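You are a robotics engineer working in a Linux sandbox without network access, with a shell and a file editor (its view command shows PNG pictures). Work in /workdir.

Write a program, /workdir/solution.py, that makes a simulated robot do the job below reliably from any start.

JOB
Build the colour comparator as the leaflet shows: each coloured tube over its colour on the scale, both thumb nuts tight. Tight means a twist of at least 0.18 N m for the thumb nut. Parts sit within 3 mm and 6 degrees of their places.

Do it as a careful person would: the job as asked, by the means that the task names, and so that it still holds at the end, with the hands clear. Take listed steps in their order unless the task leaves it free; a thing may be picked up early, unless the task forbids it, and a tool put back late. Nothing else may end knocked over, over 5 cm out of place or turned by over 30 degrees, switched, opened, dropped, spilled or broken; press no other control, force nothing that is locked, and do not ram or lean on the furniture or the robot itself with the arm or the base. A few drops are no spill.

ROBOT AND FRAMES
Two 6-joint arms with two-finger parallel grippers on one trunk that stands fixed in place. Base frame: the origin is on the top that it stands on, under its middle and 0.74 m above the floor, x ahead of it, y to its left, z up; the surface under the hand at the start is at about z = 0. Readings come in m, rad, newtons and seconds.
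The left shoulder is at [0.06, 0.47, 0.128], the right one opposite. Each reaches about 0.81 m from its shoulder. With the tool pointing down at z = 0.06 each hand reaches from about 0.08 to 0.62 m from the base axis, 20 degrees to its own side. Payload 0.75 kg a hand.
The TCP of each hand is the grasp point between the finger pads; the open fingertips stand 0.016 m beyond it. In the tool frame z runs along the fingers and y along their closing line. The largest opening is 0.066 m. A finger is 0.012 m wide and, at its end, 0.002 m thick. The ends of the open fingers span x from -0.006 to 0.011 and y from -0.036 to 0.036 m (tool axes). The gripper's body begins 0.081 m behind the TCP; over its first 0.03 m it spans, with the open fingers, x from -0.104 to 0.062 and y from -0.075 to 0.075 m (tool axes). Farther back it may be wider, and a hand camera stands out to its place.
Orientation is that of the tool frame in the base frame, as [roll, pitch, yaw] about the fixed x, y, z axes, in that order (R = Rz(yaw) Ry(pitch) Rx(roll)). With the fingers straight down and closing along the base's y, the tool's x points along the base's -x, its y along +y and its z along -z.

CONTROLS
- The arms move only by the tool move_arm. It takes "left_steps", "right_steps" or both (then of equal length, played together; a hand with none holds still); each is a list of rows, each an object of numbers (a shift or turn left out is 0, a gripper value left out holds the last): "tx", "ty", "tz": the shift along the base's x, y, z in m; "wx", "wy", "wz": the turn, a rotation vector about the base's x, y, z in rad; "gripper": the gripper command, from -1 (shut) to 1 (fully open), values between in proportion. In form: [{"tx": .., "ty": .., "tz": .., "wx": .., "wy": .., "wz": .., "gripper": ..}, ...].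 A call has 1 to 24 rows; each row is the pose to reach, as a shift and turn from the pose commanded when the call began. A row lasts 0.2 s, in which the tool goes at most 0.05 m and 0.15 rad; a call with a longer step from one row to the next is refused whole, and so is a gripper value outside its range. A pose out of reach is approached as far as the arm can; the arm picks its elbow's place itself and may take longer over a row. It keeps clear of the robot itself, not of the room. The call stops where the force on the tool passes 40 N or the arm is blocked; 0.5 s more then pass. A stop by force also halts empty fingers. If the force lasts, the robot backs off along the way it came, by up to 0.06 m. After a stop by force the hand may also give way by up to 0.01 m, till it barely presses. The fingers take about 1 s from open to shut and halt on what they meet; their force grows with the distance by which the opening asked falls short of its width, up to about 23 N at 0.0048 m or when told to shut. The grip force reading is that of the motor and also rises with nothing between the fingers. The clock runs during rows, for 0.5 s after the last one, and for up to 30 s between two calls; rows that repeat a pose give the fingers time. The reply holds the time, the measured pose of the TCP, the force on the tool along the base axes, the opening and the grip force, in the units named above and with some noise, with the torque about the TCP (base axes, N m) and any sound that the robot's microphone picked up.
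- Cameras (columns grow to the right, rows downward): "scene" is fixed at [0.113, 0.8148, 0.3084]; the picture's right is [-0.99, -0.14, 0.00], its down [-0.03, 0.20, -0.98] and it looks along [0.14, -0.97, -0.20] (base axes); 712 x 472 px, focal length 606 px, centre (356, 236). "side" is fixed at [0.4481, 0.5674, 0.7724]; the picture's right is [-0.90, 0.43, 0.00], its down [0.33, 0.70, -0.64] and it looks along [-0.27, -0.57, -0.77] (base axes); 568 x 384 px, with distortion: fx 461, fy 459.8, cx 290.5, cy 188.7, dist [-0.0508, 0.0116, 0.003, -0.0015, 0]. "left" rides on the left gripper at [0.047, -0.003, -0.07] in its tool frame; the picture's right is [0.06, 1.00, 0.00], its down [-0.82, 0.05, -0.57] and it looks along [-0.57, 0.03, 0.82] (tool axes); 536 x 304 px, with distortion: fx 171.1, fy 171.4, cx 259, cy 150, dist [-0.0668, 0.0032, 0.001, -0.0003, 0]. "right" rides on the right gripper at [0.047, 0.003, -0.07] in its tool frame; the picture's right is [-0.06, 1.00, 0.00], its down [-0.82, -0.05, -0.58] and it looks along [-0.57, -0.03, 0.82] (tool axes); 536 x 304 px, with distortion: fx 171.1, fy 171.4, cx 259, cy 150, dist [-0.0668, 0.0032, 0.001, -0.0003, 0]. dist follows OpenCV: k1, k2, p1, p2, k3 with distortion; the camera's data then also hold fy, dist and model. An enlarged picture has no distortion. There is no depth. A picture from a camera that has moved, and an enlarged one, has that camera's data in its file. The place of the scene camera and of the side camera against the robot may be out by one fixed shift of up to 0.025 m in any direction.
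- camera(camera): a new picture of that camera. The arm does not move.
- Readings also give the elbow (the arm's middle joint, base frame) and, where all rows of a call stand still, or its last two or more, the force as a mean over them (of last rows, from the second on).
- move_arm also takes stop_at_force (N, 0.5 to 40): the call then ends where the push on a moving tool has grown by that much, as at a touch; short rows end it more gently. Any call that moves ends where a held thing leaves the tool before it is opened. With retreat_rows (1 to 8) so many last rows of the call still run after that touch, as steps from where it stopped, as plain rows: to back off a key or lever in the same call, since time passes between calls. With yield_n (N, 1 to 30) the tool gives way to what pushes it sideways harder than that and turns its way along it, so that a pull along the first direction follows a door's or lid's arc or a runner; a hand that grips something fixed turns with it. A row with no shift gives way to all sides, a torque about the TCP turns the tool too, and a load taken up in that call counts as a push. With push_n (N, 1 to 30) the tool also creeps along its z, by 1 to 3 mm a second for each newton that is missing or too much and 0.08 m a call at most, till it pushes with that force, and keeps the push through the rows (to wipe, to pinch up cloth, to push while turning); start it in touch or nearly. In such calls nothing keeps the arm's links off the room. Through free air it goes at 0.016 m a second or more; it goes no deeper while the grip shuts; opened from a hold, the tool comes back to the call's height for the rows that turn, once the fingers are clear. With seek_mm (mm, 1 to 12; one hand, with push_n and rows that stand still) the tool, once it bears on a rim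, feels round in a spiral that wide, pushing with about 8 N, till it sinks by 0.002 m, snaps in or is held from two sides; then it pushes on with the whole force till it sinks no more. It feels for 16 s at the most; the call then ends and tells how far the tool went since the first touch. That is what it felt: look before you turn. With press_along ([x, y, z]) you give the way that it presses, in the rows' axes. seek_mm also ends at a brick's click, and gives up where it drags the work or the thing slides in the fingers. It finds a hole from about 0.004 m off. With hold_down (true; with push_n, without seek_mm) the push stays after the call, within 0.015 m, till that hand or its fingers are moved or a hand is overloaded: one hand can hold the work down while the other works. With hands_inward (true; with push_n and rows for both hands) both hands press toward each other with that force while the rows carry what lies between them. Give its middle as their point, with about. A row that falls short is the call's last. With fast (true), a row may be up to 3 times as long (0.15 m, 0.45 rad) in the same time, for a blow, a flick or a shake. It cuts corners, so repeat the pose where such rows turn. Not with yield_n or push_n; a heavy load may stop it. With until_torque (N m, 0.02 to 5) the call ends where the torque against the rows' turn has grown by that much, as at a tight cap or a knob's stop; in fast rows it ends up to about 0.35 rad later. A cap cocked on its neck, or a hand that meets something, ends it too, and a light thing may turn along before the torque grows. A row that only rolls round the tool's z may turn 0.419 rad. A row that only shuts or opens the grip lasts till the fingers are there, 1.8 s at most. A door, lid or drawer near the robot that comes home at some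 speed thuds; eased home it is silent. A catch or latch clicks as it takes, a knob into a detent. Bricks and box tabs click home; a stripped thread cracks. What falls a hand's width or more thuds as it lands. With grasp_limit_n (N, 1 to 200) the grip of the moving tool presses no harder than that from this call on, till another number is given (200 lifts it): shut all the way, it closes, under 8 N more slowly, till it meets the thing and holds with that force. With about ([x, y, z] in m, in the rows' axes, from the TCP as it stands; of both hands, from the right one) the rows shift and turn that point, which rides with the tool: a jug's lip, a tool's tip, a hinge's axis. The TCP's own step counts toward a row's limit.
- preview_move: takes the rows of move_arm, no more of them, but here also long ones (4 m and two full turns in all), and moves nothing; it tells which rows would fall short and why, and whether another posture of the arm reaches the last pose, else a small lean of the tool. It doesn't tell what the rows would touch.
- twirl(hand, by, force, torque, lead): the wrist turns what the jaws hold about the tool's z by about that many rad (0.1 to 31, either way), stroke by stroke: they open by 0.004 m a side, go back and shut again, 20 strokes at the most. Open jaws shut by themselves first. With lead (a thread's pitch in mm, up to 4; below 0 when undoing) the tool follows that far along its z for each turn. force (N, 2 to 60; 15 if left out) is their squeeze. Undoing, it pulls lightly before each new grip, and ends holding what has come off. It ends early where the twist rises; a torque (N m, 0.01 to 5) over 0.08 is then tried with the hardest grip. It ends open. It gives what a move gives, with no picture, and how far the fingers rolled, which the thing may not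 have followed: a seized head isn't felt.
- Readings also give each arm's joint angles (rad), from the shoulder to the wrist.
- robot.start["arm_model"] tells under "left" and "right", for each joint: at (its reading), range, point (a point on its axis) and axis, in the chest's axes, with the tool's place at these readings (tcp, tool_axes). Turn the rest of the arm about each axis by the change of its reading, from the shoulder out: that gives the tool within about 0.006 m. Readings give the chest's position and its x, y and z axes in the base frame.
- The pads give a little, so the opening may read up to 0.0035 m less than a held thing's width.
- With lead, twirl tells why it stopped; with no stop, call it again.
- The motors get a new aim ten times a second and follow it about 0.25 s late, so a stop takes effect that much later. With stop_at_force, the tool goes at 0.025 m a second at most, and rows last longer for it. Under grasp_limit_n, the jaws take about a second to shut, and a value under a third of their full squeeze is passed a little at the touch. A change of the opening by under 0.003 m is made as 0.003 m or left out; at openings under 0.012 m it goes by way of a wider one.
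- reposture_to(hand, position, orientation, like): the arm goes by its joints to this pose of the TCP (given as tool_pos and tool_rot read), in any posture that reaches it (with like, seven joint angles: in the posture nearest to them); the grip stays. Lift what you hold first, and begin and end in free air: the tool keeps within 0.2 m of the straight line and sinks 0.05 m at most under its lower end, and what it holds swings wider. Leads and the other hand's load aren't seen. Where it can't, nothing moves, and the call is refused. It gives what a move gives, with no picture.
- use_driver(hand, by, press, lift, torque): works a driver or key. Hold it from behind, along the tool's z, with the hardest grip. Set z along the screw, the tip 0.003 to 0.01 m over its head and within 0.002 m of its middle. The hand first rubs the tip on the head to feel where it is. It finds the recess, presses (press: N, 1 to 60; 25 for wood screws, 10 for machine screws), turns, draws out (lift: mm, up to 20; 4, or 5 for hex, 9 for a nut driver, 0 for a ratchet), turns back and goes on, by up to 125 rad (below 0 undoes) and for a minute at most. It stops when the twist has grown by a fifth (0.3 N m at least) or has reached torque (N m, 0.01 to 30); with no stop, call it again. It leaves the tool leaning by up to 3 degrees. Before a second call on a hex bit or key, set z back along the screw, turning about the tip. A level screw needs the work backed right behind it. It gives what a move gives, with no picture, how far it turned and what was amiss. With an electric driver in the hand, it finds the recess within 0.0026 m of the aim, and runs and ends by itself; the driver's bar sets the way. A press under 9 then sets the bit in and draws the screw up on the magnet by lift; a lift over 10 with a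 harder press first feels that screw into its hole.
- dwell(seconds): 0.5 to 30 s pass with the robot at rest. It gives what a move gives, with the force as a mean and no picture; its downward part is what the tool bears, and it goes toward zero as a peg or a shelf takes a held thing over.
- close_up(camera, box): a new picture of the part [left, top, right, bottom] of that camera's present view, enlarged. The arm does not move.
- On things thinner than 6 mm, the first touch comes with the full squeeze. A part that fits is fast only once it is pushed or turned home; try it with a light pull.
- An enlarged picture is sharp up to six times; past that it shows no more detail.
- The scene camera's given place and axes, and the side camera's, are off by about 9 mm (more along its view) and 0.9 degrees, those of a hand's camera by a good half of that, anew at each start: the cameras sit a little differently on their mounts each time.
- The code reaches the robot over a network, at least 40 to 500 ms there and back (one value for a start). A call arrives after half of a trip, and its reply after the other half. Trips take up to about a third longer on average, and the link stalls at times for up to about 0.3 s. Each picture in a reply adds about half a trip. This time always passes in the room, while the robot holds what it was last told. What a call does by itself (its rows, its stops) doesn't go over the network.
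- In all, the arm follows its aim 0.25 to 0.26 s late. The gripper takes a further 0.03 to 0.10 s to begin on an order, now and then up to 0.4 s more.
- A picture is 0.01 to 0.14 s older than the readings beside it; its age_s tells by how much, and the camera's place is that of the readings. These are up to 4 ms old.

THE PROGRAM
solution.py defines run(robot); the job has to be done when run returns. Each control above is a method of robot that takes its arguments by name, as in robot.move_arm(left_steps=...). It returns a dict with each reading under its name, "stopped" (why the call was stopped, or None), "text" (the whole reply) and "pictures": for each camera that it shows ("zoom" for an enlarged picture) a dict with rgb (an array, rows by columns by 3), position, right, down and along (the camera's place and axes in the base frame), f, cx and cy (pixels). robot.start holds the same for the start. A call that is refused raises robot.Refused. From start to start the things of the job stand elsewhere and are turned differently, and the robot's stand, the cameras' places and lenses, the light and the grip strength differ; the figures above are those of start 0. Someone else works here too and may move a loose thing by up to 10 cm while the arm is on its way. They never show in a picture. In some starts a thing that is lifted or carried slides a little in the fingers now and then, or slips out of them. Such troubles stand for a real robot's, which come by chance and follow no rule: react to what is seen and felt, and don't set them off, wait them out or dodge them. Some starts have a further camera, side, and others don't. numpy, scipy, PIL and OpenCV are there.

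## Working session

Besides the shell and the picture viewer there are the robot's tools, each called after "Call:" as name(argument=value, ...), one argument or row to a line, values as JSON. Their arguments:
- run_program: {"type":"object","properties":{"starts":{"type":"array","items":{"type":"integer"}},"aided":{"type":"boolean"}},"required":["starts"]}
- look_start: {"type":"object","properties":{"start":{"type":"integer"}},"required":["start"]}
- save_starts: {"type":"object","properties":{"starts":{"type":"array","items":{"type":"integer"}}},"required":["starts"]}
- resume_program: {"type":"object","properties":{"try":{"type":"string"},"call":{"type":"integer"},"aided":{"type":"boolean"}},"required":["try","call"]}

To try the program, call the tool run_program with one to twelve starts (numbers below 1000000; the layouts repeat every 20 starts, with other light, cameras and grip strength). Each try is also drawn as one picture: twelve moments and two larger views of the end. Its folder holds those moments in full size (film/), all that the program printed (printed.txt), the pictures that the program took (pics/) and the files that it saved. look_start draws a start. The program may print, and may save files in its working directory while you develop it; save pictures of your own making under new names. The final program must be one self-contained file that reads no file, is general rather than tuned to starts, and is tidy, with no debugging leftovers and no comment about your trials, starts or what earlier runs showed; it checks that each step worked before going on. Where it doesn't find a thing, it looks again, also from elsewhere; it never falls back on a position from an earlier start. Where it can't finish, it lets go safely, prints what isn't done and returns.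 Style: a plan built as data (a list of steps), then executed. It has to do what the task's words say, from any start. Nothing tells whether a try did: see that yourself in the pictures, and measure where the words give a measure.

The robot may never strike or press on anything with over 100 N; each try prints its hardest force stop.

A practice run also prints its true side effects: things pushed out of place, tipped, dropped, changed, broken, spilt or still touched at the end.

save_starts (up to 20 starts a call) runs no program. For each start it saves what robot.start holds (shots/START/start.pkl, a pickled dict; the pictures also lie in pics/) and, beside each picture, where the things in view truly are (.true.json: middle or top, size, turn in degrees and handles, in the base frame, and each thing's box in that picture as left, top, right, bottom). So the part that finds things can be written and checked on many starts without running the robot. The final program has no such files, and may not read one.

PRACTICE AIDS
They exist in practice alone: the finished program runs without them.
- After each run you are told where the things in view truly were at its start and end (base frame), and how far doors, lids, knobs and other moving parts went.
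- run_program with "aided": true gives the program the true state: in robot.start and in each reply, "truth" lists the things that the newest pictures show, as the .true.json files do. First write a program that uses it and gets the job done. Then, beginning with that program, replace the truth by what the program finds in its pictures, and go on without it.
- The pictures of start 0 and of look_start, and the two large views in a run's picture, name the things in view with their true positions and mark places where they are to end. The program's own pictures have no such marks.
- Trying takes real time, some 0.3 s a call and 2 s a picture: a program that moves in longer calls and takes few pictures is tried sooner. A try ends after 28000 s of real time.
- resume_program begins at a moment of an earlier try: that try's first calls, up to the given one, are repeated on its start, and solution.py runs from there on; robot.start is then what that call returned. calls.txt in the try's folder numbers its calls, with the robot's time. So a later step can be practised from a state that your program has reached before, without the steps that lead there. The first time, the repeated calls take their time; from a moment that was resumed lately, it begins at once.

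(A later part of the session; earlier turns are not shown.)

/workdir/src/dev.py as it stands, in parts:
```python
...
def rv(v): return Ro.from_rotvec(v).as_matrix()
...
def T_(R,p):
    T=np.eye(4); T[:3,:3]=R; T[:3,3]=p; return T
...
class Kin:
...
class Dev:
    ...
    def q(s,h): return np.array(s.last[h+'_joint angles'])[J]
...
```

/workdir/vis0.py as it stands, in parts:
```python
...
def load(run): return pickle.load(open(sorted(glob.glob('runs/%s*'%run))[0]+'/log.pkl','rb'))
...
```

```bash
cd /workdir && cat kc.py kc2.py ba2.py ba3.py lay.py mont.py; python3 lay.py
```

```text
from vis0 import *
def readq(K,e):
    h=e['h'];r=e['r']; q=np.array(r[h+'_joint angles'])[J]; T=T_(Ro.from_euler('xyz',r[h+'_tool_rot']).as_matrix(),r[h+'_tool_pos'])
    return q,T
def grav(K,q):
    T=np.eye(4);A=[];P=[]
    for j in range(6):
        A.append(T[:3,:3]@K.ax[j]); P.append(T[:3,:3]@K.pt[j]+T[:3,3]); R=rv(K.ax[j]*(q[j]-K.at[j])); T=T@T_(R,K.pt[j]-R@K.pt[j])
    T=T@K.T0
    ms=[(1,0.8,P[1]*.3+P[2]*.7),(2,0.32,P[2]*.5+P[3]*.5),(3,0.41,P[3]*.5+P[4]*.5),(4,0.12,P[4]*.3+P[5]*.7),(5,0.6,ap(T,[-0.012,0,-0.1]))]
    return np.array([sum(A[j]@np.cross(c-P[j],[0,0,-9.81*m]) for k,m,c in ms if k>=j) for j in range(6)])
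def data(run,h,thr=0.7):
    L=load(run); K=Kin(L['model'][h],np.array([0,0,.128])); F={o[0]:o for o in pickle.load(open('fit_%s.pkl'%run,'rb'))}
    D=[];dr=np.zeros(6);qp=None
    for i,e in enumerate(L['log']):
        if e['h']!=h: continue
        q,T=readq(K,e)
        if qp is not None: dr=np.clip(dr+(q-qp)/0.008,-1,1)
        qp=q
        if i in F and F[i][3]>thr*F[i][4]: D.append(dict(i=i,q=K.ik(T,q),T=T,C=campose(e['pic']),Ct=F[i][2],dr=dr.copy(),tau=grav(K,q)))
    return L,K,D
if __name__=='__main__':
  for run in sys.argv[1:]:
    for h in('left','right'):
        L,K,D=data(run,h); M=inv(D[0]['T'])@D[0]['C']
        def res(x,use):
            r=[]
            for d in D:
                q=d['q']+x[:6]+use[0]*x[6:12]*d['tau']+use[1]*x[12:18]*d['dr']+use[2]*x[30:36]*np.tanh(d['tau']/0.05)
                C=exp6(x[24:30])@K.fk(q)@exp6(x[18:24])@M
                a=ap(C,ap(inv(d['Ct']),ap(d['Ct'],[0,-0.03,0.2])))-ap(d['Ct'],[0,-0.03,0.2])
                r.append(np.r_[a*1e3,np.degrees(lg(C[:3,:3]@d['Ct'][:3,:3].T))*3])
            return np.r_[np.ravel(r),x[:6]/.05,x[6:12]/.03,x[12:18]/.02,x[18:21]/.005,x[21:24]/.01,x[24:30]/[.0004,.0004,.0002,.001,.001,.006],x[30:]/.02]
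        for use in((0,0,0),(1,0,0),(1,1,0),(1,1,1)):
            s=least_squares(res,np.zeros(36),args=(use,),x_scale=1e-3,loss='soft_l1',max_nfev=15); r=s.fun[:6*len(D)].reshape(-1,6)/[1,1,1,3,3,3]
            print(run,h,len(D),use,'rms',np.sqrt((r**2).mean(0)))
        x=s.x*1e3; print('  off',x[:6],'\n  comp',x[6:12],'\n  dir',x[12:18],'\n  gsign',x[30:],'\n  mount',x[18:24],'world',x[24:30])
from kc import *
import ba2
sh=ba2.mk(ba2.g)
def model(K,M,x,d,use):
    q=d['q']+x[:6]+use[0]*x[6:12]*d['tau']+use[1]*x[12:18]*d['dr']+use[2]*x[30:36]*np.tanh(d['tau']/0.05)
    return exp6(x[24:30])@K.fk(q)@exp6(x[18:24])@M
def solve(K,M,D,use,x0=None):
    def res(x):
        r=[]
        for d in D:
            C=model(K,M,x,d,use); a=ap(C,[0,-0.03,0.2])-ap(d['Ct'],[0,-0.03,0.2])
            r.append(np.r_[a*1e3,np.degrees(lg(C[:3,:3]@d['Ct'][:3,:3].T))*3]*3)
        return np.r_[np.ravel(r),x[:6]/.05,x[6:12]/.03,x[12:18]/.02,x[18:21]/.005,x[21:24]/.01,x[24:30]/[.001,.001,.0002,.001,.001,.006],x[30:]/.02]
    s=least_squares(res,np.zeros(36) if x0 is None else x0,x_scale=1e-3,loss='soft_l1',max_nfev=25); return s.x,s.fun[:6*len(D)].reshape(-1,6)/[3,3,3,9,9,9]
if __name__=='__main__':
  run=sys.argv[1]; out=[]
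  for h in('left','right'):
    L,K,D=data(run,h,0.78); M=inv(D[0]['T'])@D[0]['C']; B=frame([t for t in L['truth'] if t['name']=='comparator block'][0])
    x,r=solve(K,M,D,(1,0,0)); L,K,D=data(run,h,0)
    for d in D:
        v=View(L['log'][d['i']]['pic']); hide=finger_hide(v)
        T,n,N=fit([v],sh,inv(model(K,M,x,d,(1,0,0)))@B,(4,3,2,1.5),hide,sig=(.01,.03)); d['Ct']=B@inv(T); d['ok']=n/N; out.append((d['i'],h,d['Ct'],n,N))
    D=[d for d in D if d['ok']>0.75]
    for use in((0,0,0),(1,0,0),(1,1,0),(1,1,1)):
        x,r=solve(K,M,D,use); print(run,h,len(D),use,'rms',np.sqrt((r**2).mean(0)))
    x=x*1e3; print('  off',x[:6],'\n  comp',x[6:12],'\n  dir',x[12:18],'\n  gsign',x[30:],'\n  mount',x[18:24],'world',x[24:30])
    if len(sys.argv)>2 and h=='right':
        for d,a in zip(D,r): print(d['i'],round(d['ok'],2),a,d['tau'][1:5])
  pickle.dump(out,open('fit_%s.pkl'%run,'wb'))
from vis0 import *
from mont import mont
import ba1
g=dict(L=150,W=38,zb=6,zf=1.5,xb=146,y0=-14,y1=19,y2=10,y3=15,zt=56,xp=134,yp=-2,zp=92,rp=7,rs=3,zs=114,h1=-108,hp=24,h8=69,h9=99,hy=-2,hx=8.8,hw=8.8,xs=116,xs2=-116,xc=104,xc2=-104,zl=21)
def mk(g):
    s=ba1.mk(g); s.rect(-g['L'],g['L'],-g['W'],g['W'],g['zf'],40,12); return s
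def multi(G,sh,C,B,hide,n=10,seed=0):
    rng=np.random.default_rng(seed); best=None
    for k in range(n):
        C2=T_(rv(np.radians(rng.normal(0,2,3))*(k>0))@C[:3,:3],C[:3,3]+rng.normal(0,.004,3)*(k>0))
        T,m,N=fit(G[:1],sh,inv(C2)@B,(12,7,4,2),hide)
        if best is None or m/max(N,1)>best[1]/max(best[2],1): best=(T,m,N)
        if m>0.82*N: break
    return best
if __name__=='__main__':
    run=sys.argv[1]; L=load(run); sh=mk(g); B=frame([t for t in L['truth'] if t['name']=='comparator block'][0]); out=[]; corr={}
    for i,e in enumerate(L['log']):
        if e.get('tag')!='B': continue
        v=View(e['pic']); hide=finger_hide(v); C=campose(v.p); h=e['h']
        T,n,N=multi([v],sh,C,B,hide,14)
        T,n,N=fit([v],sh,T,(2,1.5),hide,sig=(1,1)); Ct=B@inv(T)
        out.append((i,h,Ct,n,N))
    pickle.dump(out,open('fit_%s.pkl'%run,'wb'))
    print([(o[3]*100//o[4]) for o in out])
from kc import *
from mont import mont
g=dict(ax=8.4,ay=.3,az=16.3,bx=-1,by=.1,bz=16,a2x=20,a2y=8,b2x=-19,b2y=3,cx=2,cy=2.1,cz=-1.85,ex=9.8,ey=6.4,ez=-42.2,fx=-5,fy=8,f2x=-3,f2y=7)
def mk(g,gap):
    G=type('G',(),g); s=Shape()
    for sg in(-1,1):
        P=lambda x,y,z:(x,sg*(y+gap/2),z)
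        s.line(P(G.ax,G.ay,G.az),P(G.bx,G.by,G.bz),8)
        s.line(P(G.ax,G.ay,G.az),P(G.a2x,G.a2y,-22),24)
        s.line(P(G.bx,G.by,G.bz),P(G.b2x,G.b2y,-48),36)
    return s
if __name__=='__main__':
    sets=[]
    for run in('008_start16','008_start1'):
        for h in('left','right'):
            L,K,D=data(run,h); M=inv(D[0]['T'])@D[0]['C']
            E=[e for e in L['log'] if e.get('tag')=='grip' and e['h']==h]
            sets.append((run,h,M,[(View(e['pic']),e['r'][h+'_finger_gap']*1e3) for e in E]))
    run,h,M,V=sets[1]; Mi=inv(exp6(np.array([-6.71,2.24,3.11,-10.3,1.7,2])/1e3)@M); v=V[0][0]
    def linefit(A,obs,z):
        def res(x):
            r=[]
            for s,gap,a,b in obs:
                u=v.px(ap(Mi,np.array([[A[0],s*(A[1]+gap/2),A[2]],[x[0],s*(x[1]+gap/2),z]])/1e3))+.5; p=np.array([a,b+240-(672 if gap<20 else 0)])/3
                t=u[1]-u[0]; t/=np.linalg.norm(t); r.append(t[0]*(p-u[0])[1]-t[1]*(p-u[0])[0])
            return r
        s=least_squares(res,[A[0],5]); print(s.x,s.fun); return s.x
    g['a2x'],g['a2y']=linefit((8.4,.3,16.3),[(-1,66.1,200,221),(1,66.1,1350,154),(-1,16,420,872),(1,16,1080,832)],-22)
    g['b2x'],g['b2y']=linefit((-1,.1,16),[(-1,66.1,440,580),(1,66.1,1130,550),(-1,16,645,1260),(1,16,905,1260)],-48)
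    x0={0:[-3.1,-3.58,4.12,4.28,7.37,0],1:[-6.71,2.24,3.11,-10.3,1.7,2],2:[-2.57,-2.56,2.08,2.01,-3.65,0],3:[6.87,0.04,-4.91,5.03,-2.95,0]}
    Ts=[inv(exp6(np.array(x0[i])/1e3)@sets[i][2]) for i in range(4)]
    keys=['ax','ay','bx','by','bz','a2x','a2y','b2x','b2y']
    for reach in(8,5,3,2,1.5):
        Ms=[[match(v,mk(g,gap),T,reach) for v,gap in S[3][:4]] for S,T in zip(sets,Ts)]
        def res(x):
            g2={**g,**dict(zip(keys,x[24:]))}; r=[];pr=[]
            for i,(S,T) in enumerate(zip(sets,Ts)):
                T=exp6(x[6*i:6*i+6]/1e3)@T
                for (v,gap),m in zip(S[3],Ms[i]): r.append(resid(v,mk(g2,gap),T,m)*np.sqrt(m[3]))
                Dm=inv(T)@inv(S[2]); pr.append((np.r_[Dm[:3,3],lg(Dm[:3,:3])]*1e3-x0[i])*[1,0,0,0,.3,0])
            return np.concatenate(r+pr)
        s=least_squares(res,np.r_[np.zeros(24),[g[k] for k in keys]],loss='soft_l1',f_scale=.3,max_nfev=8)
        g.update(zip(keys,s.x[24:])); Ts=[exp6(s.x[6*i:6*i+6]/1e3)@T for i,T in enumerate(Ts)]
        print(np.median(np.abs(s.fun)))
    print({k:round(float(g[k]),2) for k in keys+['az']})
    for i,(S,T) in enumerate(zip(sets,Ts)):
        Dm=inv(T)@inv(S[2]); print(np.r_[Dm[:3,3],lg(Dm[:3,:3])]*1e3,x0[i])
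        for v,gap in S[3][::3]:
            T2=fit([v],mk(g,gap),T,(2,1.5),sig=(.005,.01))[0]; Dm=inv(T2)@T; print('    ',gap,np.r_[Dm[:3,3],lg(Dm[:3,:3])]*1e3)
    mont([draw(sets[i][3][j][0],mk(g,sets[i][3][j][1]),Ts[i],2) for i,j in((0,0),(3,3))],'v/a.png',2,900)
import json,glob,pickle,numpy as np
for s in range(20):
    d=pickle.load(open(f'shots/{s}/start.pkl','rb'))
    T={}
    for f in glob.glob(f'shots/{s}/pics/*.true.json'):
        for t in json.load(open(f))['things']:
            T[(t['name'],tuple(t['centre']))]=t
    print('==',s,list(d['pictures']), 'scene',d['pictures']['scene']['position'],d['pictures']['scene']['f'],d['pictures']['scene']['rgb'].shape, 'hand',d['pictures']['left']['f'],d['pictures']['left']['rgb'].shape, 'shoulder',d['arm_model']['left']['point'][1],d['chest position'])
    for k,t in sorted(T.items()):
        if 'standard' in k[0] and 'red' not in k[0]: continue
        print('   ',t['name'],t['centre'],t['size'],t['yaw'],t['foot_top_z'],[ (a,t[a]) for a in t if a not in('name','centre','size','yaw','foot_top_z','box','tilt')])
import sys,cv2,numpy as np
def mont(files,out,cols=3,w=640,labels=True):
    ims=[]
    for f in files:
        im=cv2.imread(f) if isinstance(f,str) else f
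        if im is None: continue
        im=cv2.resize(im,(w,int(im.shape[0]*w/im.shape[1])),interpolation=cv2.INTER_AREA if im.shape[1]>w else cv2.INTER_CUBIC)
        if labels and isinstance(f,str): cv2.putText(im,f[-32:],(4,14),0,0.45,(0,0,255),1)
        ims.append(im)
    h=max(i.shape[0] for i in ims)
    rows=(len(ims)+cols-1)//cols
    M=np.zeros((rows*h,cols*w,3),np.uint8)
    for k,i in enumerate(ims): M[k//cols*h:k//cols*h+i.shape[0],k%cols*w:k%cols*w+w]=i
    cv2.imwrite(out,M)
if __name__=='__main__':
    mont(sys.argv[4:],sys.argv[1],int(sys.argv[2]),int(sys.argv[3]))
== 0 ['scene', 'right', 'left', 'side'] scene [0.113  0.8148 0.3084] 606.2 (472, 712, 3) hand 171.1 (304, 536, 3) shoulder [0.06, 0.47, 0.0] [-0.0, -0.0001, 0.1281]
    comparator block [0.275, -0.053, 0.057] [0.3, 0.076, 0.114] -99.0 [0.0, 0.115] []
    leaflet [0.59, 0.042, 0.133] [0.42, 0.193, 0.265] -105.0 [0.0, 0.265] []
    long sample cell [0.259, 0.337, 0.064] [0.016, 0.016, 0.118] -60.0 [0.005, 0.123] []
    long sample cell [0.309, 0.251, 0.064] [0.016, 0.016, 0.118] -60.0 [0.005, 0.123] []
    milky screen [0.331, -0.308, 0.029] [0.23, 0.003, 0.05] 179.0 [0.004, 0.054] []
    red standard tube [0.232, 0.264, 0.04] [0.016, 0.016, 0.07] -60.0 [0.005, 0.075] []
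    thumb nut [0.219, -0.402, 0.008] [0.026, 0.026, 0.015] 1.0 [0.0, 0.015] []
    thumb nut [0.404, -0.057, 0.008] [0.026, 0.026, 0.015] 106.0 [0.0, 0.015] []
    top bar [0.331, -0.26, 0.018] [0.294, 0.03, 0.008] 179.0 [0.014, 0.022] []
    tube block [0.232, 0.264, 0.014] [0.15, 0.164, 0.027] -60.0 [0.0, 0.027] []
== 1 ['scene', 'right', 'left', 'side'] scene [-0.5378 -1.014   0.4251] 648.4 (472, 712, 3) hand 171.1 (304, 536, 3) shoulder [0.06, 0.47, 0.0] [0.0, 0.0001, 0.1282]
    comparator block [0.306, -0.033, 0.057] [0.3, 0.076, 0.114] -59.0 [0.0, 0.115] []
    long sample cell [0.34, 0.184, 0.064] [0.016, 0.016, 0.118] -103.0 [0.005, 0.123] []
    long sample cell [0.362, 0.281, 0.064] [0.016, 0.016, 0.118] -103.0 [0.005, 0.123] []
    milky screen [0.364, -0.331, 0.029] [0.23, 0.003, 0.05] 177.0 [0.004, 0.054] []
    parts rest [0.365, -0.305, 0.01] [0.2, 0.085, 0.02] 177.0 [0.0, 0.02] []
    red standard tube [0.293, 0.246, 0.04] [0.016, 0.016, 0.07] -103.0 [0.005, 0.075] []
    thumb nut [0.327, -0.388, 0.008] [0.026, 0.026, 0.015] -12.0 [0.0, 0.015] []
    thumb nut [0.516, -0.426, 0.008] [0.026, 0.026, 0.015] 24.0 [0.0, 0.015] []
    top bar [0.366, -0.283, 0.018] [0.294, 0.03, 0.008] 177.0 [0.014, 0.022] []
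    tube block [0.293, 0.246, 0.014] [0.15, 0.164, 0.027] -103.0 [0.0, 0.027] []
== 2 ['scene', 'right', 'left', 'side'] scene [0.1922 0.7649 0.4315] 614.0 (472, 712, 3) hand 171.1 (304, 536, 3) shoulder [0.06, 0.47, 0.0] [-0.0, 0.0001, 0.1279]
    comparator block [0.239, -0.06, 0.057] [0.3, 0.076, 0.114] 46.0 [0.0, 0.115] []
    long sample cell [0.357, 0.187, 0.064] [0.016, 0.016, 0.118] -96.0 [0.005, 0.123] []
    long sample cell [0.368, 0.286, 0.064] [0.016, 0.016, 0.118] -96.0 [0.005, 0.123] []
    milky screen [0.297, -0.278, 0.029] [0.23, 0.003, 0.05] -179.0 [0.004, 0.054] []
    parts rest [0.296, -0.253, 0.01] [0.2, 0.085, 0.02] -179.0 [0.0, 0.02] []
    red standard tube [0.303, 0.243, 0.04] [0.016, 0.016, 0.07] -96.0 [0.005, 0.075] []
    thumb nut [0.215, -0.348, 0.008] [0.026, 0.026, 0.015] 56.0 [0.0, 0.015] []
    thumb nut [0.305, -0.343, 0.008] [0.026, 0.026, 0.015] -146.0 [0.0, 0.015] []
    top bar [0.296, -0.23, 0.018] [0.294, 0.03, 0.008] -179.0 [0.014, 0.022] []
    tube block [0.303, 0.243, 0.014] [0.15, 0.164, 0.027] -96.0 [0.0, 0.027] []
== 3 ['scene', 'right', 'left', 'side'] scene [-0.3244  0.6132  0.5299] 648.4 (472, 712, 3) hand 171.1 (304, 536, 3) shoulder [0.06, 0.47, 0.0] [0.0001, -0.0001, 0.1281]
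    comparator block [0.279, -0.042, 0.057] [0.3, 0.076, 0.114] -118.0 [0.0, 0.115] []
    long sample cell [0.229, 0.185, 0.064] [0.016, 0.016, 0.118] -124.0 [0.005, 0.123] []
    long sample cell [0.285, 0.268, 0.064] [0.016, 0.016, 0.118] -124.0 [0.005, 0.123] []
    milky screen [0.313, -0.281, 0.029] [0.23, 0.003, 0.05] 179.0 [0.004, 0.054] []
    parts rest [0.313, -0.256, 0.01] [0.2, 0.085, 0.02] 179.0 [0.0, 0.02] []
    red standard tube [0.207, 0.26, 0.04] [0.016, 0.016, 0.07] -124.0 [0.005, 0.075] []
    thumb nut [0.201, -0.353, 0.008] [0.026, 0.026, 0.015] -160.0 [0.0, 0.015] []
    thumb nut [0.452, -0.443, 0.008] [0.026, 0.026, 0.015] -168.0 [0.0, 0.015] []
    top bar [0.313, -0.233, 0.018] [0.294, 0.03, 0.008] 179.0 [0.014, 0.022] []
    tube block [0.207, 0.26, 0.014] [0.15, 0.164, 0.027] -124.0 [0.0, 0.027] []
== 4 ['scene', 'right', 'left', 'side'] scene [0.1955 0.7416 0.3457] 648.4 (472, 712, 3) hand 171.1 (304, 536, 3) shoulder [0.06, 0.47, 0.0] [0.0001, 0.0001, 0.128]
    comparator block [0.222, -0.105, 0.057] [0.3, 0.076, 0.114] -81.0 [0.0, 0.115] []
    long sample cell [0.402, 0.12, 0.064] [0.016, 0.016, 0.118] -104.0 [0.005, 0.123] []
    long sample cell [0.426, 0.217, 0.064] [0.016, 0.016, 0.118] -104.0 [0.005, 0.123] []
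    milky screen [0.38, -0.343, 0.029] [0.23, 0.003, 0.05] 180.0 [0.004, 0.054] []
    parts rest [0.38, -0.318, 0.01] [0.2, 0.085, 0.02] 180.0 [0.0, 0.02] []
    red standard tube [0.356, 0.183, 0.04] [0.016, 0.016, 0.07] -104.0 [0.005, 0.075] []
    thumb nut [0.16, -0.342, 0.008] [0.026, 0.026, 0.015] -84.0 [0.0, 0.015] []
    thumb nut [0.385, -0.221, 0.008] [0.026, 0.026, 0.015] -113.0 [0.0, 0.015] []
    top bar [0.38, -0.295, 0.018] [0.294, 0.03, 0.008] 180.0 [0.014, 0.022] []
    tube block [0.356, 0.183, 0.014] [0.15, 0.164, 0.027] -104.0 [0.0, 0.027] []
== 5 ['scene', 'right', 'left', 'side'] scene [-0.2588  1.0928  0.4506] 648.4 (472, 712, 3) hand 171.1 (304, 536, 3) shoulder [0.06, 0.47, 0.0] [0.0001, -0.0002, 0.128]
    comparator block [0.323, 0.108, 0.057] [0.3, 0.076, 0.114] -127.0 [0.0, 0.115] []
    long sample cell [0.421, 0.432, 0.064] [0.016, 0.016, 0.118] -84.0 [0.005, 0.123] []
    long sample cell [0.432, 0.332, 0.064] [0.016, 0.016, 0.118] -84.0 [0.005, 0.123] []
    milky screen [0.341, -0.205, 0.029] [0.23, 0.003, 0.05] -180.0 [0.004, 0.054] []
    parts rest [0.341, -0.18, 0.01] [0.2, 0.085, 0.02] -180.0 [0.0, 0.02] []
    red standard tube [0.367, 0.375, 0.04] [0.016, 0.016, 0.07] -84.0 [0.005, 0.075] []
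    thumb nut [0.414, -0.364, 0.008] [0.026, 0.026, 0.015] 14.0 [0.0, 0.015] []
    thumb nut [0.426, -0.075, 0.008] [0.026, 0.026, 0.015] 170.0 [0.0, 0.015] []
    top bar [0.341, -0.157, 0.018] [0.294, 0.03, 0.008] -180.0 [0.014, 0.022] []
    tube block [0.367, 0.375, 0.014] [0.15, 0.164, 0.027] -84.0 [0.0, 0.027] []
== 6 ['scene', 'right', 'left', 'side'] scene [0.1371 0.7684 0.4896] 600.6 (472, 712, 3) hand 171.1 (304, 536, 3) shoulder [0.06, 0.47, 0.0] [0.0001, -0.0, 0.1281]
    comparator block [0.426, 0.161, 0.057] [0.3, 0.076, 0.114] -90.0 [0.0, 0.115] []
    long sample cell [0.303, 0.147, 0.064] [0.016, 0.016, 0.118] -109.0 [0.005, 0.123] []
    long sample cell [0.336, 0.241, 0.064] [0.016, 0.016, 0.118] -109.0 [0.005, 0.123] []
    milky screen [0.252, -0.119, 0.029] [0.23, 0.003, 0.05] -158.0 [0.004, 0.054] []
    parts rest [0.243, -0.096, 0.01] [0.2, 0.085, 0.02] -158.0 [0.0, 0.02] []
    red standard tube [0.263, 0.214, 0.04] [0.016, 0.016, 0.07] -109.0 [0.005, 0.075] []
    thumb nut [0.196, -0.21, 0.008] [0.026, 0.026, 0.015] -132.0 [0.0, 0.015] []
    thumb nut [0.241, -0.289, 0.008] [0.026, 0.026, 0.015] 47.0 [0.0, 0.015] []
    top bar [0.234, -0.075, 0.018] [0.294, 0.03, 0.008] -158.0 [0.014, 0.022] []
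    tube block [0.263, 0.214, 0.014] [0.15, 0.164, 0.027] -109.0 [0.0, 0.027] []
== 7 ['scene', 'right', 'left', 'side'] scene [-0.277   0.571   0.5081] 648.4 (472, 712, 3) hand 171.1 (304, 536, 3) shoulder [0.06, 0.47, 0.0] [0.0003, -0.0001, 0.1278]
    comparator block [0.207, 0.013, 0.057] [0.3, 0.076, 0.114] -134.0 [0.0, 0.115] []
    leaflet [0.567, 0.063, 0.133] [0.42, 0.193, 0.265] -88.0 [0.0, 0.265] []
    long sample cell [0.296, 0.337, 0.064] [0.016, 0.016, 0.118] -74.0 [0.005, 0.123] []
    long sample cell [0.324, 0.241, 0.064] [0.016, 0.016, 0.118] -74.0 [0.005, 0.123] []
    milky screen [0.262, -0.331, 0.029] [0.23, 0.003, 0.05] 166.0 [0.004, 0.054] []
    red standard tube [0.253, 0.272, 0.04] [0.016, 0.016, 0.07] -74.0 [0.005, 0.075] []
    thumb nut [0.26, -0.414, 0.008] [0.026, 0.026, 0.015] 142.0 [0.0, 0.015] []
    thumb nut [0.281, -0.16, 0.008] [0.026, 0.026, 0.015] 101.0 [0.0, 0.015] []
    top bar [0.274, -0.284, 0.018] [0.294, 0.03, 0.008] 166.0 [0.014, 0.022] []
    tube block [0.253, 0.272, 0.014] [0.15, 0.164, 0.027] -74.0 [0.0, 0.027] []
== 8 ['scene', 'right', 'left', 'side'] scene [0.341  1.0928 0.6854] 648.4 (472, 712, 3) hand 171.1 (304, 536, 3) shoulder [0.06, 0.47, 0.0] [0.0, 0.0, 0.1282]
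    comparator block [0.33, -0.034, 0.057] [0.3, 0.076, 0.114] -30.0 [0.0, 0.115] []
    leaflet [0.641, 0.066, 0.133] [0.42, 0.193, 0.265] -90.0 [0.0, 0.265] []
    long sample cell [0.279, 0.215, 0.064] [0.016, 0.016, 0.118] -113.0 [0.005, 0.123] []
    long sample cell [0.319, 0.307, 0.064] [0.016, 0.016, 0.118] -113.0 [0.005, 0.123] []
    milky screen [0.335, -0.319, 0.029] [0.23, 0.003, 0.05] -171.0 [0.004, 0.054] []
    red standard tube [0.244, 0.284, 0.04] [0.016, 0.016, 0.07] -113.0 [0.005, 0.075] []
    thumb nut [0.203, -0.422, 0.008] [0.026, 0.026, 0.015] 16.0 [0.0, 0.015] []
    thumb nut [0.449, -0.406, 0.008] [0.026, 0.026, 0.015] 88.0 [0.0, 0.015] []
    top bar [0.328, -0.272, 0.018] [0.294, 0.03, 0.008] -171.0 [0.014, 0.022] []
    tube block [0.244, 0.284, 0.014] [0.15, 0.164, 0.027] -113.0 [0.0, 0.027] []
== 9 ['scene', 'right', 'left', 'side'] scene [-0.2371  0.6372  0.5079] 625.6 (472, 712, 3) hand 171.1 (304, 536, 3) shoulder [0.06, 0.47, 0.0] [0.0001, -0.0, 0.128]
    comparator block [0.193, -0.062, 0.057] [0.3, 0.076, 0.114] -93.0 [0.0, 0.115] []
    leaflet [0.502, -0.038, 0.133] [0.42, 0.193, 0.265] -98.0 [0.0, 0.265] []
    long sample cell [0.207, 0.283, 0.064] [0.016, 0.016, 0.118] -85.0 [0.005, 0.123] []
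    long sample cell [0.216, 0.184, 0.064] [0.016, 0.016, 0.118] -85.0 [0.005, 0.123] []
    milky screen [0.204, -0.362, 0.029] [0.23, 0.003, 0.05] 169.0 [0.004, 0.054] []
    red standard tube [0.152, 0.228, 0.04] [0.016, 0.016, 0.07] -85.0 [0.005, 0.075] []
    thumb nut [0.102, -0.179, 0.008] [0.026, 0.026, 0.015] -46.0 [0.0, 0.015] []
    thumb nut [0.308, -0.041, 0.008] [0.026, 0.026, 0.015] -39.0 [0.0, 0.015] []
    top bar [0.213, -0.315, 0.018] [0.294, 0.03, 0.008] 169.0 [0.014, 0.022] []
    tube block [0.152, 0.228, 0.014] [0.15, 0.164, 0.027] -85.0 [0.0, 0.027] []
== 10 ['scene', 'right', 'left', 'side'] scene [0.0407 1.1746 0.4467] 648.4 (472, 712, 3) hand 171.1 (304, 536, 3) shoulder [0.06, 0.47, 0.0] [0.0, 0.0, 0.128]
    comparator block [0.218, 0.058, 0.057] [0.3, 0.076, 0.114] 132.0 [0.0, 0.115] []
    long sample cell [0.407, 0.408, 0.064] [0.016, 0.016, 0.118] -90.0 [0.005, 0.123] []
    long sample cell [0.408, 0.308, 0.064] [0.016, 0.016, 0.118] -90.0 [0.005, 0.123] []
    milky screen [0.325, -0.196, 0.029] [0.23, 0.003, 0.05] 164.0 [0.004, 0.054] []
    red standard tube [0.347, 0.357, 0.04] [0.016, 0.016, 0.07] -90.0 [0.005, 0.075] []
    sample bottle [0.698, -0.43, 0.068] [0.062, 0.062, 0.135] -105.0 [0.0, 0.135] []
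    thumb nut [0.158, -0.37, 0.008] [0.026, 0.026, 0.015] -41.0 [0.0, 0.015] []
    thumb nut [0.325, -0.28, 0.008] [0.026, 0.026, 0.015] -66.0 [0.0, 0.015] []
    top bar [0.339, -0.15, 0.018] [0.294, 0.03, 0.008] 164.0 [0.014, 0.022] []
    tube block [0.347, 0.357, 0.014] [0.15, 0.164, 0.027] -90.0 [0.0, 0.027] []
== 11 ['scene', 'right', 'left', 'side'] scene [-0.6928  0.6268  0.5691] 648.4 (472, 712, 3) hand 171.1 (304, 536, 3) shoulder [0.06, 0.47, 0.0] [0.0, -0.0001, 0.1277]
    comparator block [0.277, -0.033, 0.057] [0.3, 0.076, 0.114] 70.0 [0.0, 0.115] []
    leaflet [0.51, 0.012, 0.133] [0.42, 0.193, 0.265] -85.0 [0.0, 0.265] []
    long sample cell [0.293, 0.286, 0.064] [0.016, 0.016, 0.118] -88.0 [0.005, 0.123] []
    long sample cell [0.297, 0.187, 0.064] [0.016, 0.016, 0.118] -88.0 [0.005, 0.123] []
    milky screen [0.285, -0.331, 0.029] [0.23, 0.003, 0.05] -179.0 [0.004, 0.054] []
    red standard tube [0.235, 0.234, 0.04] [0.016, 0.016, 0.07] -88.0 [0.005, 0.075] []
    thumb nut [0.119, -0.148, 0.008] [0.026, 0.026, 0.015] 43.0 [0.0, 0.015] []
    thumb nut [0.201, -0.487, 0.008] [0.026, 0.026, 0.015] 179.0 [0.0, 0.015] []
    top bar [0.285, -0.283, 0.018] [0.294, 0.03, 0.008] -179.0 [0.014, 0.022] []
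    tube block [0.235, 0.234, 0.014] [0.15, 0.164, 0.027] -88.0 [0.0, 0.027] []
== 12 ['scene', 'right', 'left', 'side'] scene [-0.354   0.5906  0.437 ] 648.4 (472, 712, 3) hand 171.1 (304, 536, 3) shoulder [0.06, 0.47, 0.0] [0.0, -0.0002, 0.1282]
    comparator block [0.232, -0.045, 0.057] [0.3, 0.076, 0.114] -87.0 [0.0, 0.115] []
    leaflet [0.517, 0.065, 0.133] [0.42, 0.193, 0.265] -84.0 [0.0, 0.265] []
    long sample cell [0.331, 0.167, 0.064] [0.016, 0.016, 0.118] -99.0 [0.005, 0.123] []
    long sample cell [0.347, 0.266, 0.064] [0.016, 0.016, 0.118] -99.0 [0.005, 0.123] []
    milky screen [0.175, -0.304, 0.029] [0.23, 0.003, 0.05] 176.0 [0.004, 0.054] []
    red standard tube [0.28, 0.226, 0.04] [0.016, 0.016, 0.07] -99.0 [0.005, 0.075] []
    thumb nut [0.032, -0.136, 0.008] [0.026, 0.026, 0.015] -56.0 [0.0, 0.015] []
    thumb nut [0.153, -0.134, 0.008] [0.026, 0.026, 0.015] -24.0 [0.0, 0.015] []
    top bar [0.178, -0.256, 0.018] [0.294, 0.03, 0.008] 176.0 [0.014, 0.022] []
    tube block [0.28, 0.226, 0.014] [0.15, 0.164, 0.027] -99.0 [0.0, 0.027] []
== 13 ['scene', 'right', 'left', 'side'] scene [ 0.0735 -0.8249  0.3422] 648.4 (472, 712, 3) hand 171.1 (304, 536, 3) shoulder [0.06, 0.47, 0.0] [0.0, 0.0001, 0.128]
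    comparator block [0.288, -0.038, 0.057] [0.3, 0.076, 0.114] 178.0 [0.0, 0.115] []
    long sample cell [0.449, 0.271, 0.064] [0.016, 0.016, 0.118] -61.0 [0.005, 0.123] []
    long sample cell [0.498, 0.184, 0.064] [0.016, 0.016, 0.118] -61.0 [0.005, 0.123] []
    milky screen [0.365, -0.351, 0.029] [0.23, 0.003, 0.05] 173.0 [0.004, 0.054] []
    parts rest [0.369, -0.326, 0.01] [0.2, 0.085, 0.02] 173.0 [0.0, 0.02] []
    red standard tube [0.421, 0.198, 0.04] [0.016, 0.016, 0.07] -61.0 [0.005, 0.075] []
    thumb nut [0.331, -0.14, 0.008] [0.026, 0.026, 0.015] 31.0 [0.0, 0.015] []
    thumb nut [0.39, -0.154, 0.008] [0.026, 0.026, 0.015] -121.0 [0.0, 0.015] []
    top bar [0.371, -0.303, 0.018] [0.294, 0.03, 0.008] 173.0 [0.014, 0.022] []
    tube block [0.421, 0.198, 0.014] [0.15, 0.164, 0.027] -61.0 [0.0, 0.027] []
== 14 ['scene', 'right', 'left', 'side'] scene [0.0592 0.8317 0.4409] 628.3 (472, 712, 3) hand 171.1 (304, 536, 3) shoulder [0.06, 0.47, 0.0] [0.0001, -0.0, 0.128]
    comparator block [0.253, 0.009, 0.057] [0.3, 0.076, 0.114] 85.0 [0.0, 0.115] []
    leaflet [0.473, -0.034, 0.133] [0.42, 0.193, 0.265] -97.0 [0.0, 0.265] []
    long sample cell [0.25, 0.212, 0.064] [0.016, 0.016, 0.118] -121.0 [0.005, 0.123] []
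    long sample cell [0.301, 0.298, 0.064] [0.016, 0.016, 0.118] -121.0 [0.005, 0.123] []
    milky screen [0.185, -0.271, 0.029] [0.23, 0.003, 0.05] 176.0 [0.004, 0.054] []
    red standard tube [0.224, 0.286, 0.04] [0.016, 0.016, 0.07] -121.0 [0.005, 0.075] []
    thumb nut [0.195, -0.336, 0.008] [0.026, 0.026, 0.015] 20.0 [0.0, 0.015] []
    thumb nut [0.357, -0.38, 0.008] [0.026, 0.026, 0.015] -134.0 [0.0, 0.015] []
    top bar [0.189, -0.223, 0.018] [0.294, 0.03, 0.008] 176.0 [0.014, 0.022] []
    tube block [0.224, 0.286, 0.014] [0.15, 0.164, 0.027] -121.0 [0.0, 0.027] []
== 15 ['scene', 'right', 'left', 'side'] scene [ 0.127  -0.8301  0.4067] 578.9 (472, 712, 3) hand 171.1 (304, 536, 3) shoulder [0.06, 0.47, 0.0] [-0.0, -0.0001, 0.1281]
    comparator block [0.227, 0.019, 0.057] [0.3, 0.076, 0.114] 133.0 [0.0, 0.115] []
    long sample cell [0.5, 0.371, 0.064] [0.016, 0.016, 0.118] -79.0 [0.005, 0.123] []
    long sample cell [0.519, 0.272, 0.064] [0.016, 0.016, 0.118] -79.0 [0.005, 0.123] []
    milky screen [0.341, -0.282, 0.029] [0.23, 0.003, 0.05] -161.0 [0.004, 0.054] []
    parts rest [0.333, -0.258, 0.01] [0.2, 0.085, 0.02] -161.0 [0.0, 0.02] []
    red standard tube [0.451, 0.31, 0.04] [0.016, 0.016, 0.07] -79.0 [0.005, 0.075] []
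    thumb nut [0.285, -0.374, 0.008] [0.026, 0.026, 0.015] -143.0 [0.0, 0.015] []
    thumb nut [0.422, 0.002, 0.008] [0.026, 0.026, 0.015] 162.0 [0.0, 0.015] []
    top bar [0.325, -0.237, 0.018] [0.294, 0.03, 0.008] -161.0 [0.014, 0.022] []
    tube block [0.451, 0.31, 0.014] [0.15, 0.164, 0.027] -79.0 [0.0, 0.027] []
== 16 ['scene', 'right', 'left', 'side'] scene [0.1838 0.7308 0.3865] 619.8 (472, 712, 3) hand 171.1 (304, 536, 3) shoulder [0.06, 0.47, 0.0] [-0.0001, 0.0001, 0.1279]
    comparator block [0.278, -0.032, 0.057] [0.3, 0.076, 0.114] 108.0 [0.0, 0.115] []
    long sample cell [0.355, 0.271, 0.064] [0.016, 0.016, 0.118] -89.0 [0.005, 0.123] []
    long sample cell [0.357, 0.171, 0.064] [0.016, 0.016, 0.118] -89.0 [0.005, 0.123] []
    milky screen [0.304, -0.358, 0.029] [0.23, 0.003, 0.05] 174.0 [0.004, 0.054] []
    parts rest [0.307, -0.332, 0.01] [0.2, 0.085, 0.02] 174.0 [0.0, 0.02] []
    red standard tube [0.296, 0.22, 0.04] [0.016, 0.016, 0.07] -89.0 [0.005, 0.075] []
    thumb nut [0.4, -0.116, 0.008] [0.026, 0.026, 0.015] 84.0 [0.0, 0.015] []
    thumb nut [0.464, -0.177, 0.008] [0.026, 0.026, 0.015] -105.0 [0.0, 0.015] []
    top bar [0.309, -0.31, 0.018] [0.294, 0.03, 0.008] 174.0 [0.014, 0.022] []
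    tube block [0.296, 0.22, 0.014] [0.15, 0.164, 0.027] -89.0 [0.0, 0.027] []
== 17 ['scene', 'right', 'left', 'side'] scene [-0.2881 -1.5277  0.6597] 648.4 (472, 712, 3) hand 171.1 (304, 536, 3) shoulder [0.06, 0.47, 0.0] [-0.0, -0.0001, 0.128]
    comparator block [0.308, 0.032, 0.057] [0.3, 0.076, 0.114] -63.0 [0.0, 0.115] []
    leaflet [0.547, -0.077, 0.133] [0.42, 0.193, 0.265] -90.0 [0.0, 0.265] []
    long sample cell [0.288, 0.23, 0.064] [0.016, 0.016, 0.118] -96.0 [0.005, 0.123] []
    long sample cell [0.298, 0.329, 0.064] [0.016, 0.016, 0.118] -96.0 [0.005, 0.123] []
    milky screen [0.247, -0.26, 0.029] [0.23, 0.003, 0.05] -180.0 [0.004, 0.054] []
    parts rest [0.247, -0.234, 0.01] [0.2, 0.085, 0.02] -180.0 [0.0, 0.02] []
    red standard tube [0.233, 0.285, 0.04] [0.016, 0.016, 0.07] -96.0 [0.005, 0.075] []
    thumb nut [0.243, -0.313, 0.008] [0.026, 0.026, 0.015] -163.0 [0.0, 0.015] []
    thumb nut [0.254, -0.428, 0.008] [0.026, 0.026, 0.015] -117.0 [0.0, 0.015] []
    top bar [0.246, -0.212, 0.018] [0.294, 0.03, 0.008] -180.0 [0.014, 0.022] []
== 18 ['scene', 'right', 'left', 'side'] scene [-0.8037  0.829   0.6219] 648.4 (472, 712, 3) hand 171.1 (304, 536, 3) shoulder [0.06, 0.47, 0.0] [-0.0, -0.0001, 0.128]
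    comparator block [0.142, 0.0, 0.057] [0.3, 0.076, 0.114] -92.0 [0.0, 0.115] []
    long sample cell [0.146, 0.314, 0.064] [0.016, 0.016, 0.118] -88.0 [0.005, 0.123] []
    long sample cell [0.149, 0.214, 0.064] [0.016, 0.016, 0.118] -88.0 [0.005, 0.123] []
    milky screen [0.181, -0.292, 0.029] [0.23, 0.003, 0.05] -180.0 [0.004, 0.054] []
    red standard tube [0.088, 0.263, 0.04] [0.016, 0.016, 0.07] -88.0 [0.005, 0.075] []
    sample bottle [0.548, -0.48, 0.068] [0.062, 0.062, 0.135] -105.0 [0.0, 0.135] []
    sample bottle [0.56, -0.56, 0.068] [0.062, 0.062, 0.135] -104.0 [0.0, 0.135] []
    thumb nut [0.243, -0.021, 0.008] [0.026, 0.026, 0.015] -27.0 [0.0, 0.015] []
    thumb nut [0.25, -0.152, 0.008] [0.026, 0.026, 0.015] -141.0 [0.0, 0.015] []
    top bar [0.181, -0.244, 0.018] [0.294, 0.03, 0.008] -180.0 [0.014, 0.022] []
== 19 ['scene', 'right', 'left', 'side'] scene [-0.183   0.9632  0.5572] 648.4 (472, 712, 3) hand 171.1 (304, 536, 3) shoulder [0.06, 0.47, 0.0] [0.0, -0.0, 0.1282]
    comparator block [0.258, -0.063, 0.057] [0.3, 0.076, 0.114] -168.0 [0.0, 0.115] []
    long sample cell [0.37, 0.17, 0.064] [0.016, 0.016, 0.118] -92.0 [0.005, 0.123] []
    long sample cell [0.374, 0.27, 0.064] [0.016, 0.016, 0.118] -92.0 [0.005, 0.123] []
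    milky screen [0.299, -0.354, 0.029] [0.23, 0.003, 0.05] 175.0 [0.004, 0.054] []
    parts rest [0.301, -0.328, 0.01] [0.2, 0.085, 0.02] 175.0 [0.0, 0.02] []
    red standard tube [0.312, 0.221, 0.04] [0.016, 0.016, 0.07] -92.0 [0.005, 0.075] []
    thumb nut [0.229, -0.235, 0.008] [0.026, 0.026, 0.015] -151.0 [0.0, 0.015] []
    thumb nut [0.489, -0.018, 0.008] [0.026, 0.026, 0.015] -43.0 [0.0, 0.015] []
    top bar [0.304, -0.306, 0.018] [0.294, 0.03, 0.008] 175.0 [0.014, 0.022] []
    tube block [0.312, 0.221, 0.014] [0.15, 0.164, 0.027] -92.0 [0.0, 0.027] []
```

View /workdir/start0/pics/000_side.png

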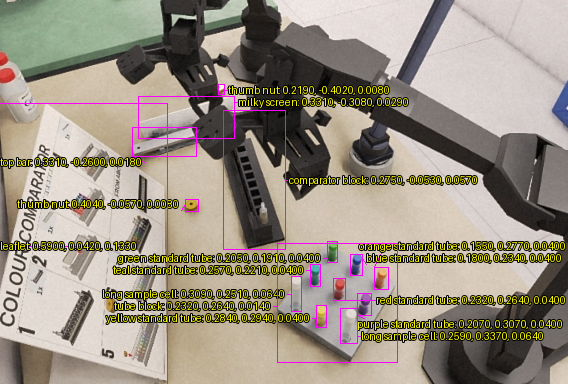

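View /workdir/start0/pics/000_scene.png

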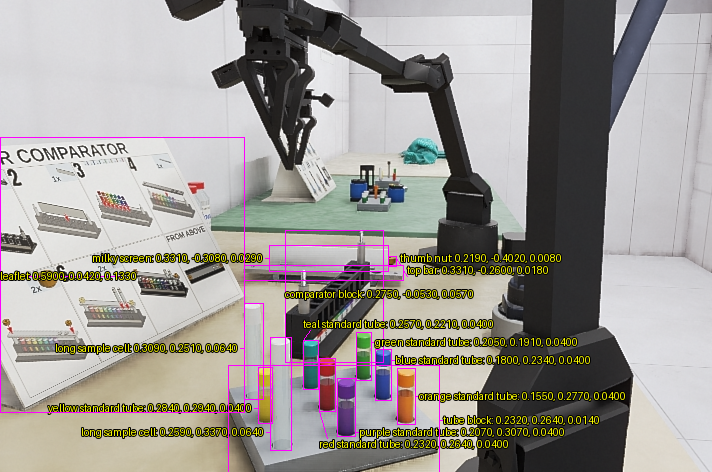

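```bash
cd /workdir && cat ba1.py | head -24; python3 -c "
import pickle,sys,numpy as np
sys.path.insert(0,'src'); from dev import *
np.set_printoptions(precision=4,suppress=True)
d=pickle.load(open('shots/0/start.pkl','rb'))
print(d.keys()); print(d['arm_model']['left']); print({k:v for k,v in d['pictures']['left'].items() if k!='rgb'})
for h in('left','right'):
    K=Kin(d['arm_model'][h],np.array([0,0,.128])); q=np.zeros(6); T=np.eye(4)
    for j in range(6):
        print(h,j,T[:3,:3]@K.ax[j],T[:3,:3]@K.pt[j]+T[:3,3],K.rng[j]); R=rv(K.ax[j]*(q[j]-K.at[j])); T=T@T_(R,K.pt[j]-R@K.pt[j])
    print(T@K.T0)
"; python3 kc2.py 008_start16 2>&1 | tail -22; python3 kc2.py 008_start1 | grep -A5 '(1, 1, 1)'
```

```text
from vis0 import *
from mont import mont
g=dict(L=150,W=38,zb=6,xb=145.6,y0=-13.4,y1=18.9,y2=10.5,y3=15,zt=56.7,xp=133.2,yp=-2.1,zp=94.6,rp=7,rs=3,zs=114,h1=-109.3,hp=24.1,h8=68.6,h9=98.9,hy=-2.1,hx=9,hw=9,xs=116,xs2=-116,xc=104,xc2=-104,zl=21)
def mk(g):
    locals().update(g); G=type('G',(),g); s=Shape()
    s.rect(-G.L,G.L,-G.W,G.W,G.zb,60,16); s.box(-G.L,G.L,-G.W,G.W,0,G.zb)
    s.box(-G.xb,G.xb,G.y0,G.y2,G.zb,G.zt); s.box(-G.xb,G.xb,G.y0,G.y1,G.zb,G.zl)
    s.line((-G.xb,G.y0,G.zt),(G.xb,G.y0,G.zt),50); s.line((G.xc2,G.y2,G.zt),(G.xc,G.y2,G.zt),40)
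    for sg,xs,xc in((1,G.xs,G.xc),(-1,G.xs2,G.xc2)):
        xb=sg*G.xb
        s.line((xb,G.y0,G.zt),(xb,G.y1,G.zt),10); s.line((xb,G.y1,G.zt),(xc,G.y1,G.zt),12); s.line((xc,G.y1,G.zt),(xc,G.y3,G.zt),3); s.line((xc,G.y3,G.zt),(xs,G.y3,G.zt),6); s.line((xs,G.y2,G.zt),(xs,G.y3,G.zt),4)
        s.box(min(xc,xb),max(xc,xb),G.y3,G.y1,G.zl,G.zt); s.box(min(xs,xb),max(xs,xb),G.y2-1,G.y1,G.zl,G.zt)
        for y in(G.y0,G.y1): s.line((xb,y,G.zb),(xb,y,G.zt),12)
        s.side(sg*G.xp,G.yp,G.rp,G.zt,G.zp,12); s.ring(sg*G.xp,G.yp,G.zp,G.rp); s.ring(sg*G.xp,G.yp,G.zt,G.rp); s.side(sg*G.xp,G.yp,G.rs,G.zp,G.zs-1,8)
    for x in [G.h1+G.hp*i for i in range(7)]+[G.h8,G.h9]: s.rect(x-G.hx,x+G.hx,G.hy-G.hw,G.hy+G.hw,G.zt,6,6)
    return s
if __name__=='__main__':
    B=frame(dict(yaw=-81,centre=[0.222,-0.105])); items=[]; ims=[]
    sh=mk(g)
    for G in groups('005')[:3]+groups('007')[:8]:
        C=campose(G[0].p); hide=finger_hide(G[0]); best=None
        for wy in(-2.2,0):
          for wx in(-1,1):
            for dx in(-.005,.005):
dict_keys(['stopped', 'text', 't', 'left_tool_pos', 'left_tool_rot', 'left_ft_force', 'left_moment', 'left_finger_gap', 'left_grasp_force', 'left_joint angles', 'left_elbow', 'right_tool_pos', 'right_tool_rot', 'right_ft_force', 'right_moment', 'right_finger_gap', 'right_grasp_force', 'right_joint angles', 'right_elbow', 'chest position', 'chest axes', 'pictures', 'arm_model'])
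{'at': [0.86324, 0.05794, 0.0, 1.25123, 0.00157, 1.84551, 0.86167], 'range': [[-3.05433, 3.05433], [-1.81514, 1.22173], [0.0, 0.0], [0.03491, 3.10669], [-3.05433, 3.05433], [-1.8326, 2.19911], [-3.05433, 3.05433]], 'point': [[0.06, 0.47, -0.048], [0.06, 0.47, 0.0], [0.06, 0.47, 0.0], [0.1099, 0.4116, 0.2961], [0.2355, 0.2648, 0.3478], [0.2983, 0.1914, 0.3737], [0.2973, 0.1923, 0.2689]], 'axis': [[0.0, 0.0, -1.0], [0.76, 0.65, 0.0], [0.0, 0.0, 0.0], [0.76, 0.65, 0.0], [-0.6278, 0.7341, -0.2587], [0.7602, 0.6496, -0.0016], [0.0097, -0.0089, 0.9999]], 'slides': [False, False, False, False, False, False, False], 'tcp': [0.2964, 0.1932, 0.174], 'tool_axes': [[-1.0, 0.0012, 0.0089], [0.0013, 1.0, 0.0089], [-0.0089, 0.0089, -0.9999]]}
{'position': array([0.2507, 0.1898, 0.3724]), 'right': array([-0.0578,  0.9983,  0.0085]), 'down': array([0.821 , 0.0427, 0.5692]), 'along': array([ 0.5679,  0.0399, -0.8221]), 'f': 171.1, 'cx': 259.0, 'cy': 150.0, 'fy': 171.4, 'dist': array([-0.0668,  0.0032,  0.001 , -0.0003,  0.    ]), 'model': 'radial', 'age_s': 0.026}
left 0 [ 0.  0. -1.] [0.06 0.47 0.08] [-3.0543  3.0543]
left 1 [0. 1. 0.] [0.06  0.47  0.128] [-1.8151  1.2217]
left 2 [ 0.  1. -0.] [0.1195 0.47   0.4281] [0.0349 3.1067]
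left 3 [ 0.0001  0.     -1.    ] [0.1196 0.47   0.628 ] [-3.0543  3.0543]
left 4 [0.0001 1.     0.    ] [0.1195 0.47   0.7281] [-1.8326  2.1991]
left 5 [ 0. -0. -1.] [0.1195 0.47   0.8329] [-3.0543  3.0543]
[[ 1.      0.0009 -0.0008  0.1195]
 [-0.0009  1.      0.      0.4701]
 [ 0.0008 -0.      1.      0.9278]
 [ 0.      0.      0.      1.    ]]
right 0 [0. 0. 1.] [ 0.06 -0.47  0.08] [-3.0543  3.0543]
right 1 [0. 1. 0.] [ 0.06  -0.47   0.128] [-1.8151  1.2217]
right 2 [ 0.  1. -0.] [ 0.1196 -0.47    0.428 ] [0.0349 3.1067]
right 3 [0. 0. 1.] [ 0.1195 -0.47    0.628 ] [-3.0543  3.0543]
right 4 [ 0.  1. -0.] [ 0.1195 -0.4699  0.728 ] [-1.8326  2.1991]
right 5 [-0.      0.0001  1.    ] [ 0.1195 -0.4699  0.8327] [-3.0543  3.0543]
[[ 1.     -0.0008 -0.0008  0.1194]
 [ 0.0008  1.      0.0001 -0.4699]
 [ 0.0008 -0.0001  1.      0.9277]
 [ 0.      0.      0.      1.    ]]
008_start16 left 34 (0, 0, 0) rms [0.3  0.31 0.43 0.11 0.11 0.06]
008_start16 left 34 (1, 0, 0) rms [0.29 0.3  0.45 0.1  0.11 0.07]
008_start16 left 34 (1, 1, 0) rms [0.25 0.27 0.37 0.1  0.09 0.06]
008_start16 left 34 (1, 1, 1) rms [0.25 0.27 0.38 0.1  0.09 0.06]
  off [ -4.51   4.52   4.06 -10.5    6.88 -25.96] 
  comp [ 0.   -0.04 -0.36 -6.6  -0.1   0.14] 
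  dir [0.02 0.09 0.51 0.64 0.4  0.83] 
  gsign [-0.    3.89  3.5   0.18 -0.28  2.49] 
  mount [-3.07 -3.59  4.11  4.22  7.23 18.83] world [  0.47   1.51  -0.03  -0.28  -5.16 -13.18]
008_start16 right 47 (0, 0, 0) rms [0.3  0.31 0.6  0.13 0.14 0.11]
008_start16 right 47 (1, 0, 0) rms [0.31 0.32 0.6  0.1  0.12 0.11]
008_start16 right 47 (1, 1, 0) rms [0.3  0.31 0.54 0.11 0.12 0.09]
008_start16 right 47 (1, 1, 1) rms [0.3  0.31 0.54 0.11 0.12 0.09]
  off [ -9.76   5.33 -11.02 -10.9   28.44  42.39] 
  comp [ -0.     0.08   4.31  -9.15 -16.    -0.8 ] 
  dir [0.17 0.32 0.75 0.29 0.48 0.78] 
  gsign [-0.    0.85 -1.73  0.41  0.52 -7.57] 
  mount [-6.71  2.47  3.1  -8.8   1.69  1.33] world [ 0.2   1.56 -0.14  1.08 -4.72  8.34]
008_start1 left 34 (1, 1, 1) rms [0.36 0.81 0.82 0.17 0.12 0.05]
  off [ -8.53   8.48  10.9    3.58  46.28 -29.52] 
  comp [ 0.   -0.77 -6.52 -3.86 -1.42 -0.12] 
  dir [-0.66 -0.17 -0.33 -0.04 -0.28 -0.06] 
  gsign [ 0.    7.44  9.79 -0.19  0.49 -2.28] 
  mount [-3.1  -3.01  1.66  2.38 -5.11 23.37] world [  6.16   2.77  -0.04  -1.56  -0.03 -13.09]
--
008_start1 right 36 (1, 1, 1) rms [0.26 0.38 0.46 0.15 0.28 0.08]
  off [ -2.95  -6.33  12.81  12.1  -12.3   27.24] 
  comp [ -0.    -0.14  -1.08   2.09 -19.83  -0.87] 
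  dir [-0.3  -0.14 -0.15 -0.32 -0.21 -0.66] 
  gsign [ 0.   -1.01  2.   -1.2  -0.07 -8.33] 
  mount [ 6.87  0.04 -4.92  5.06 -2.95  0.96] world [-0.21  1.88 -0.08  5.19  4.06 -1.57]
```

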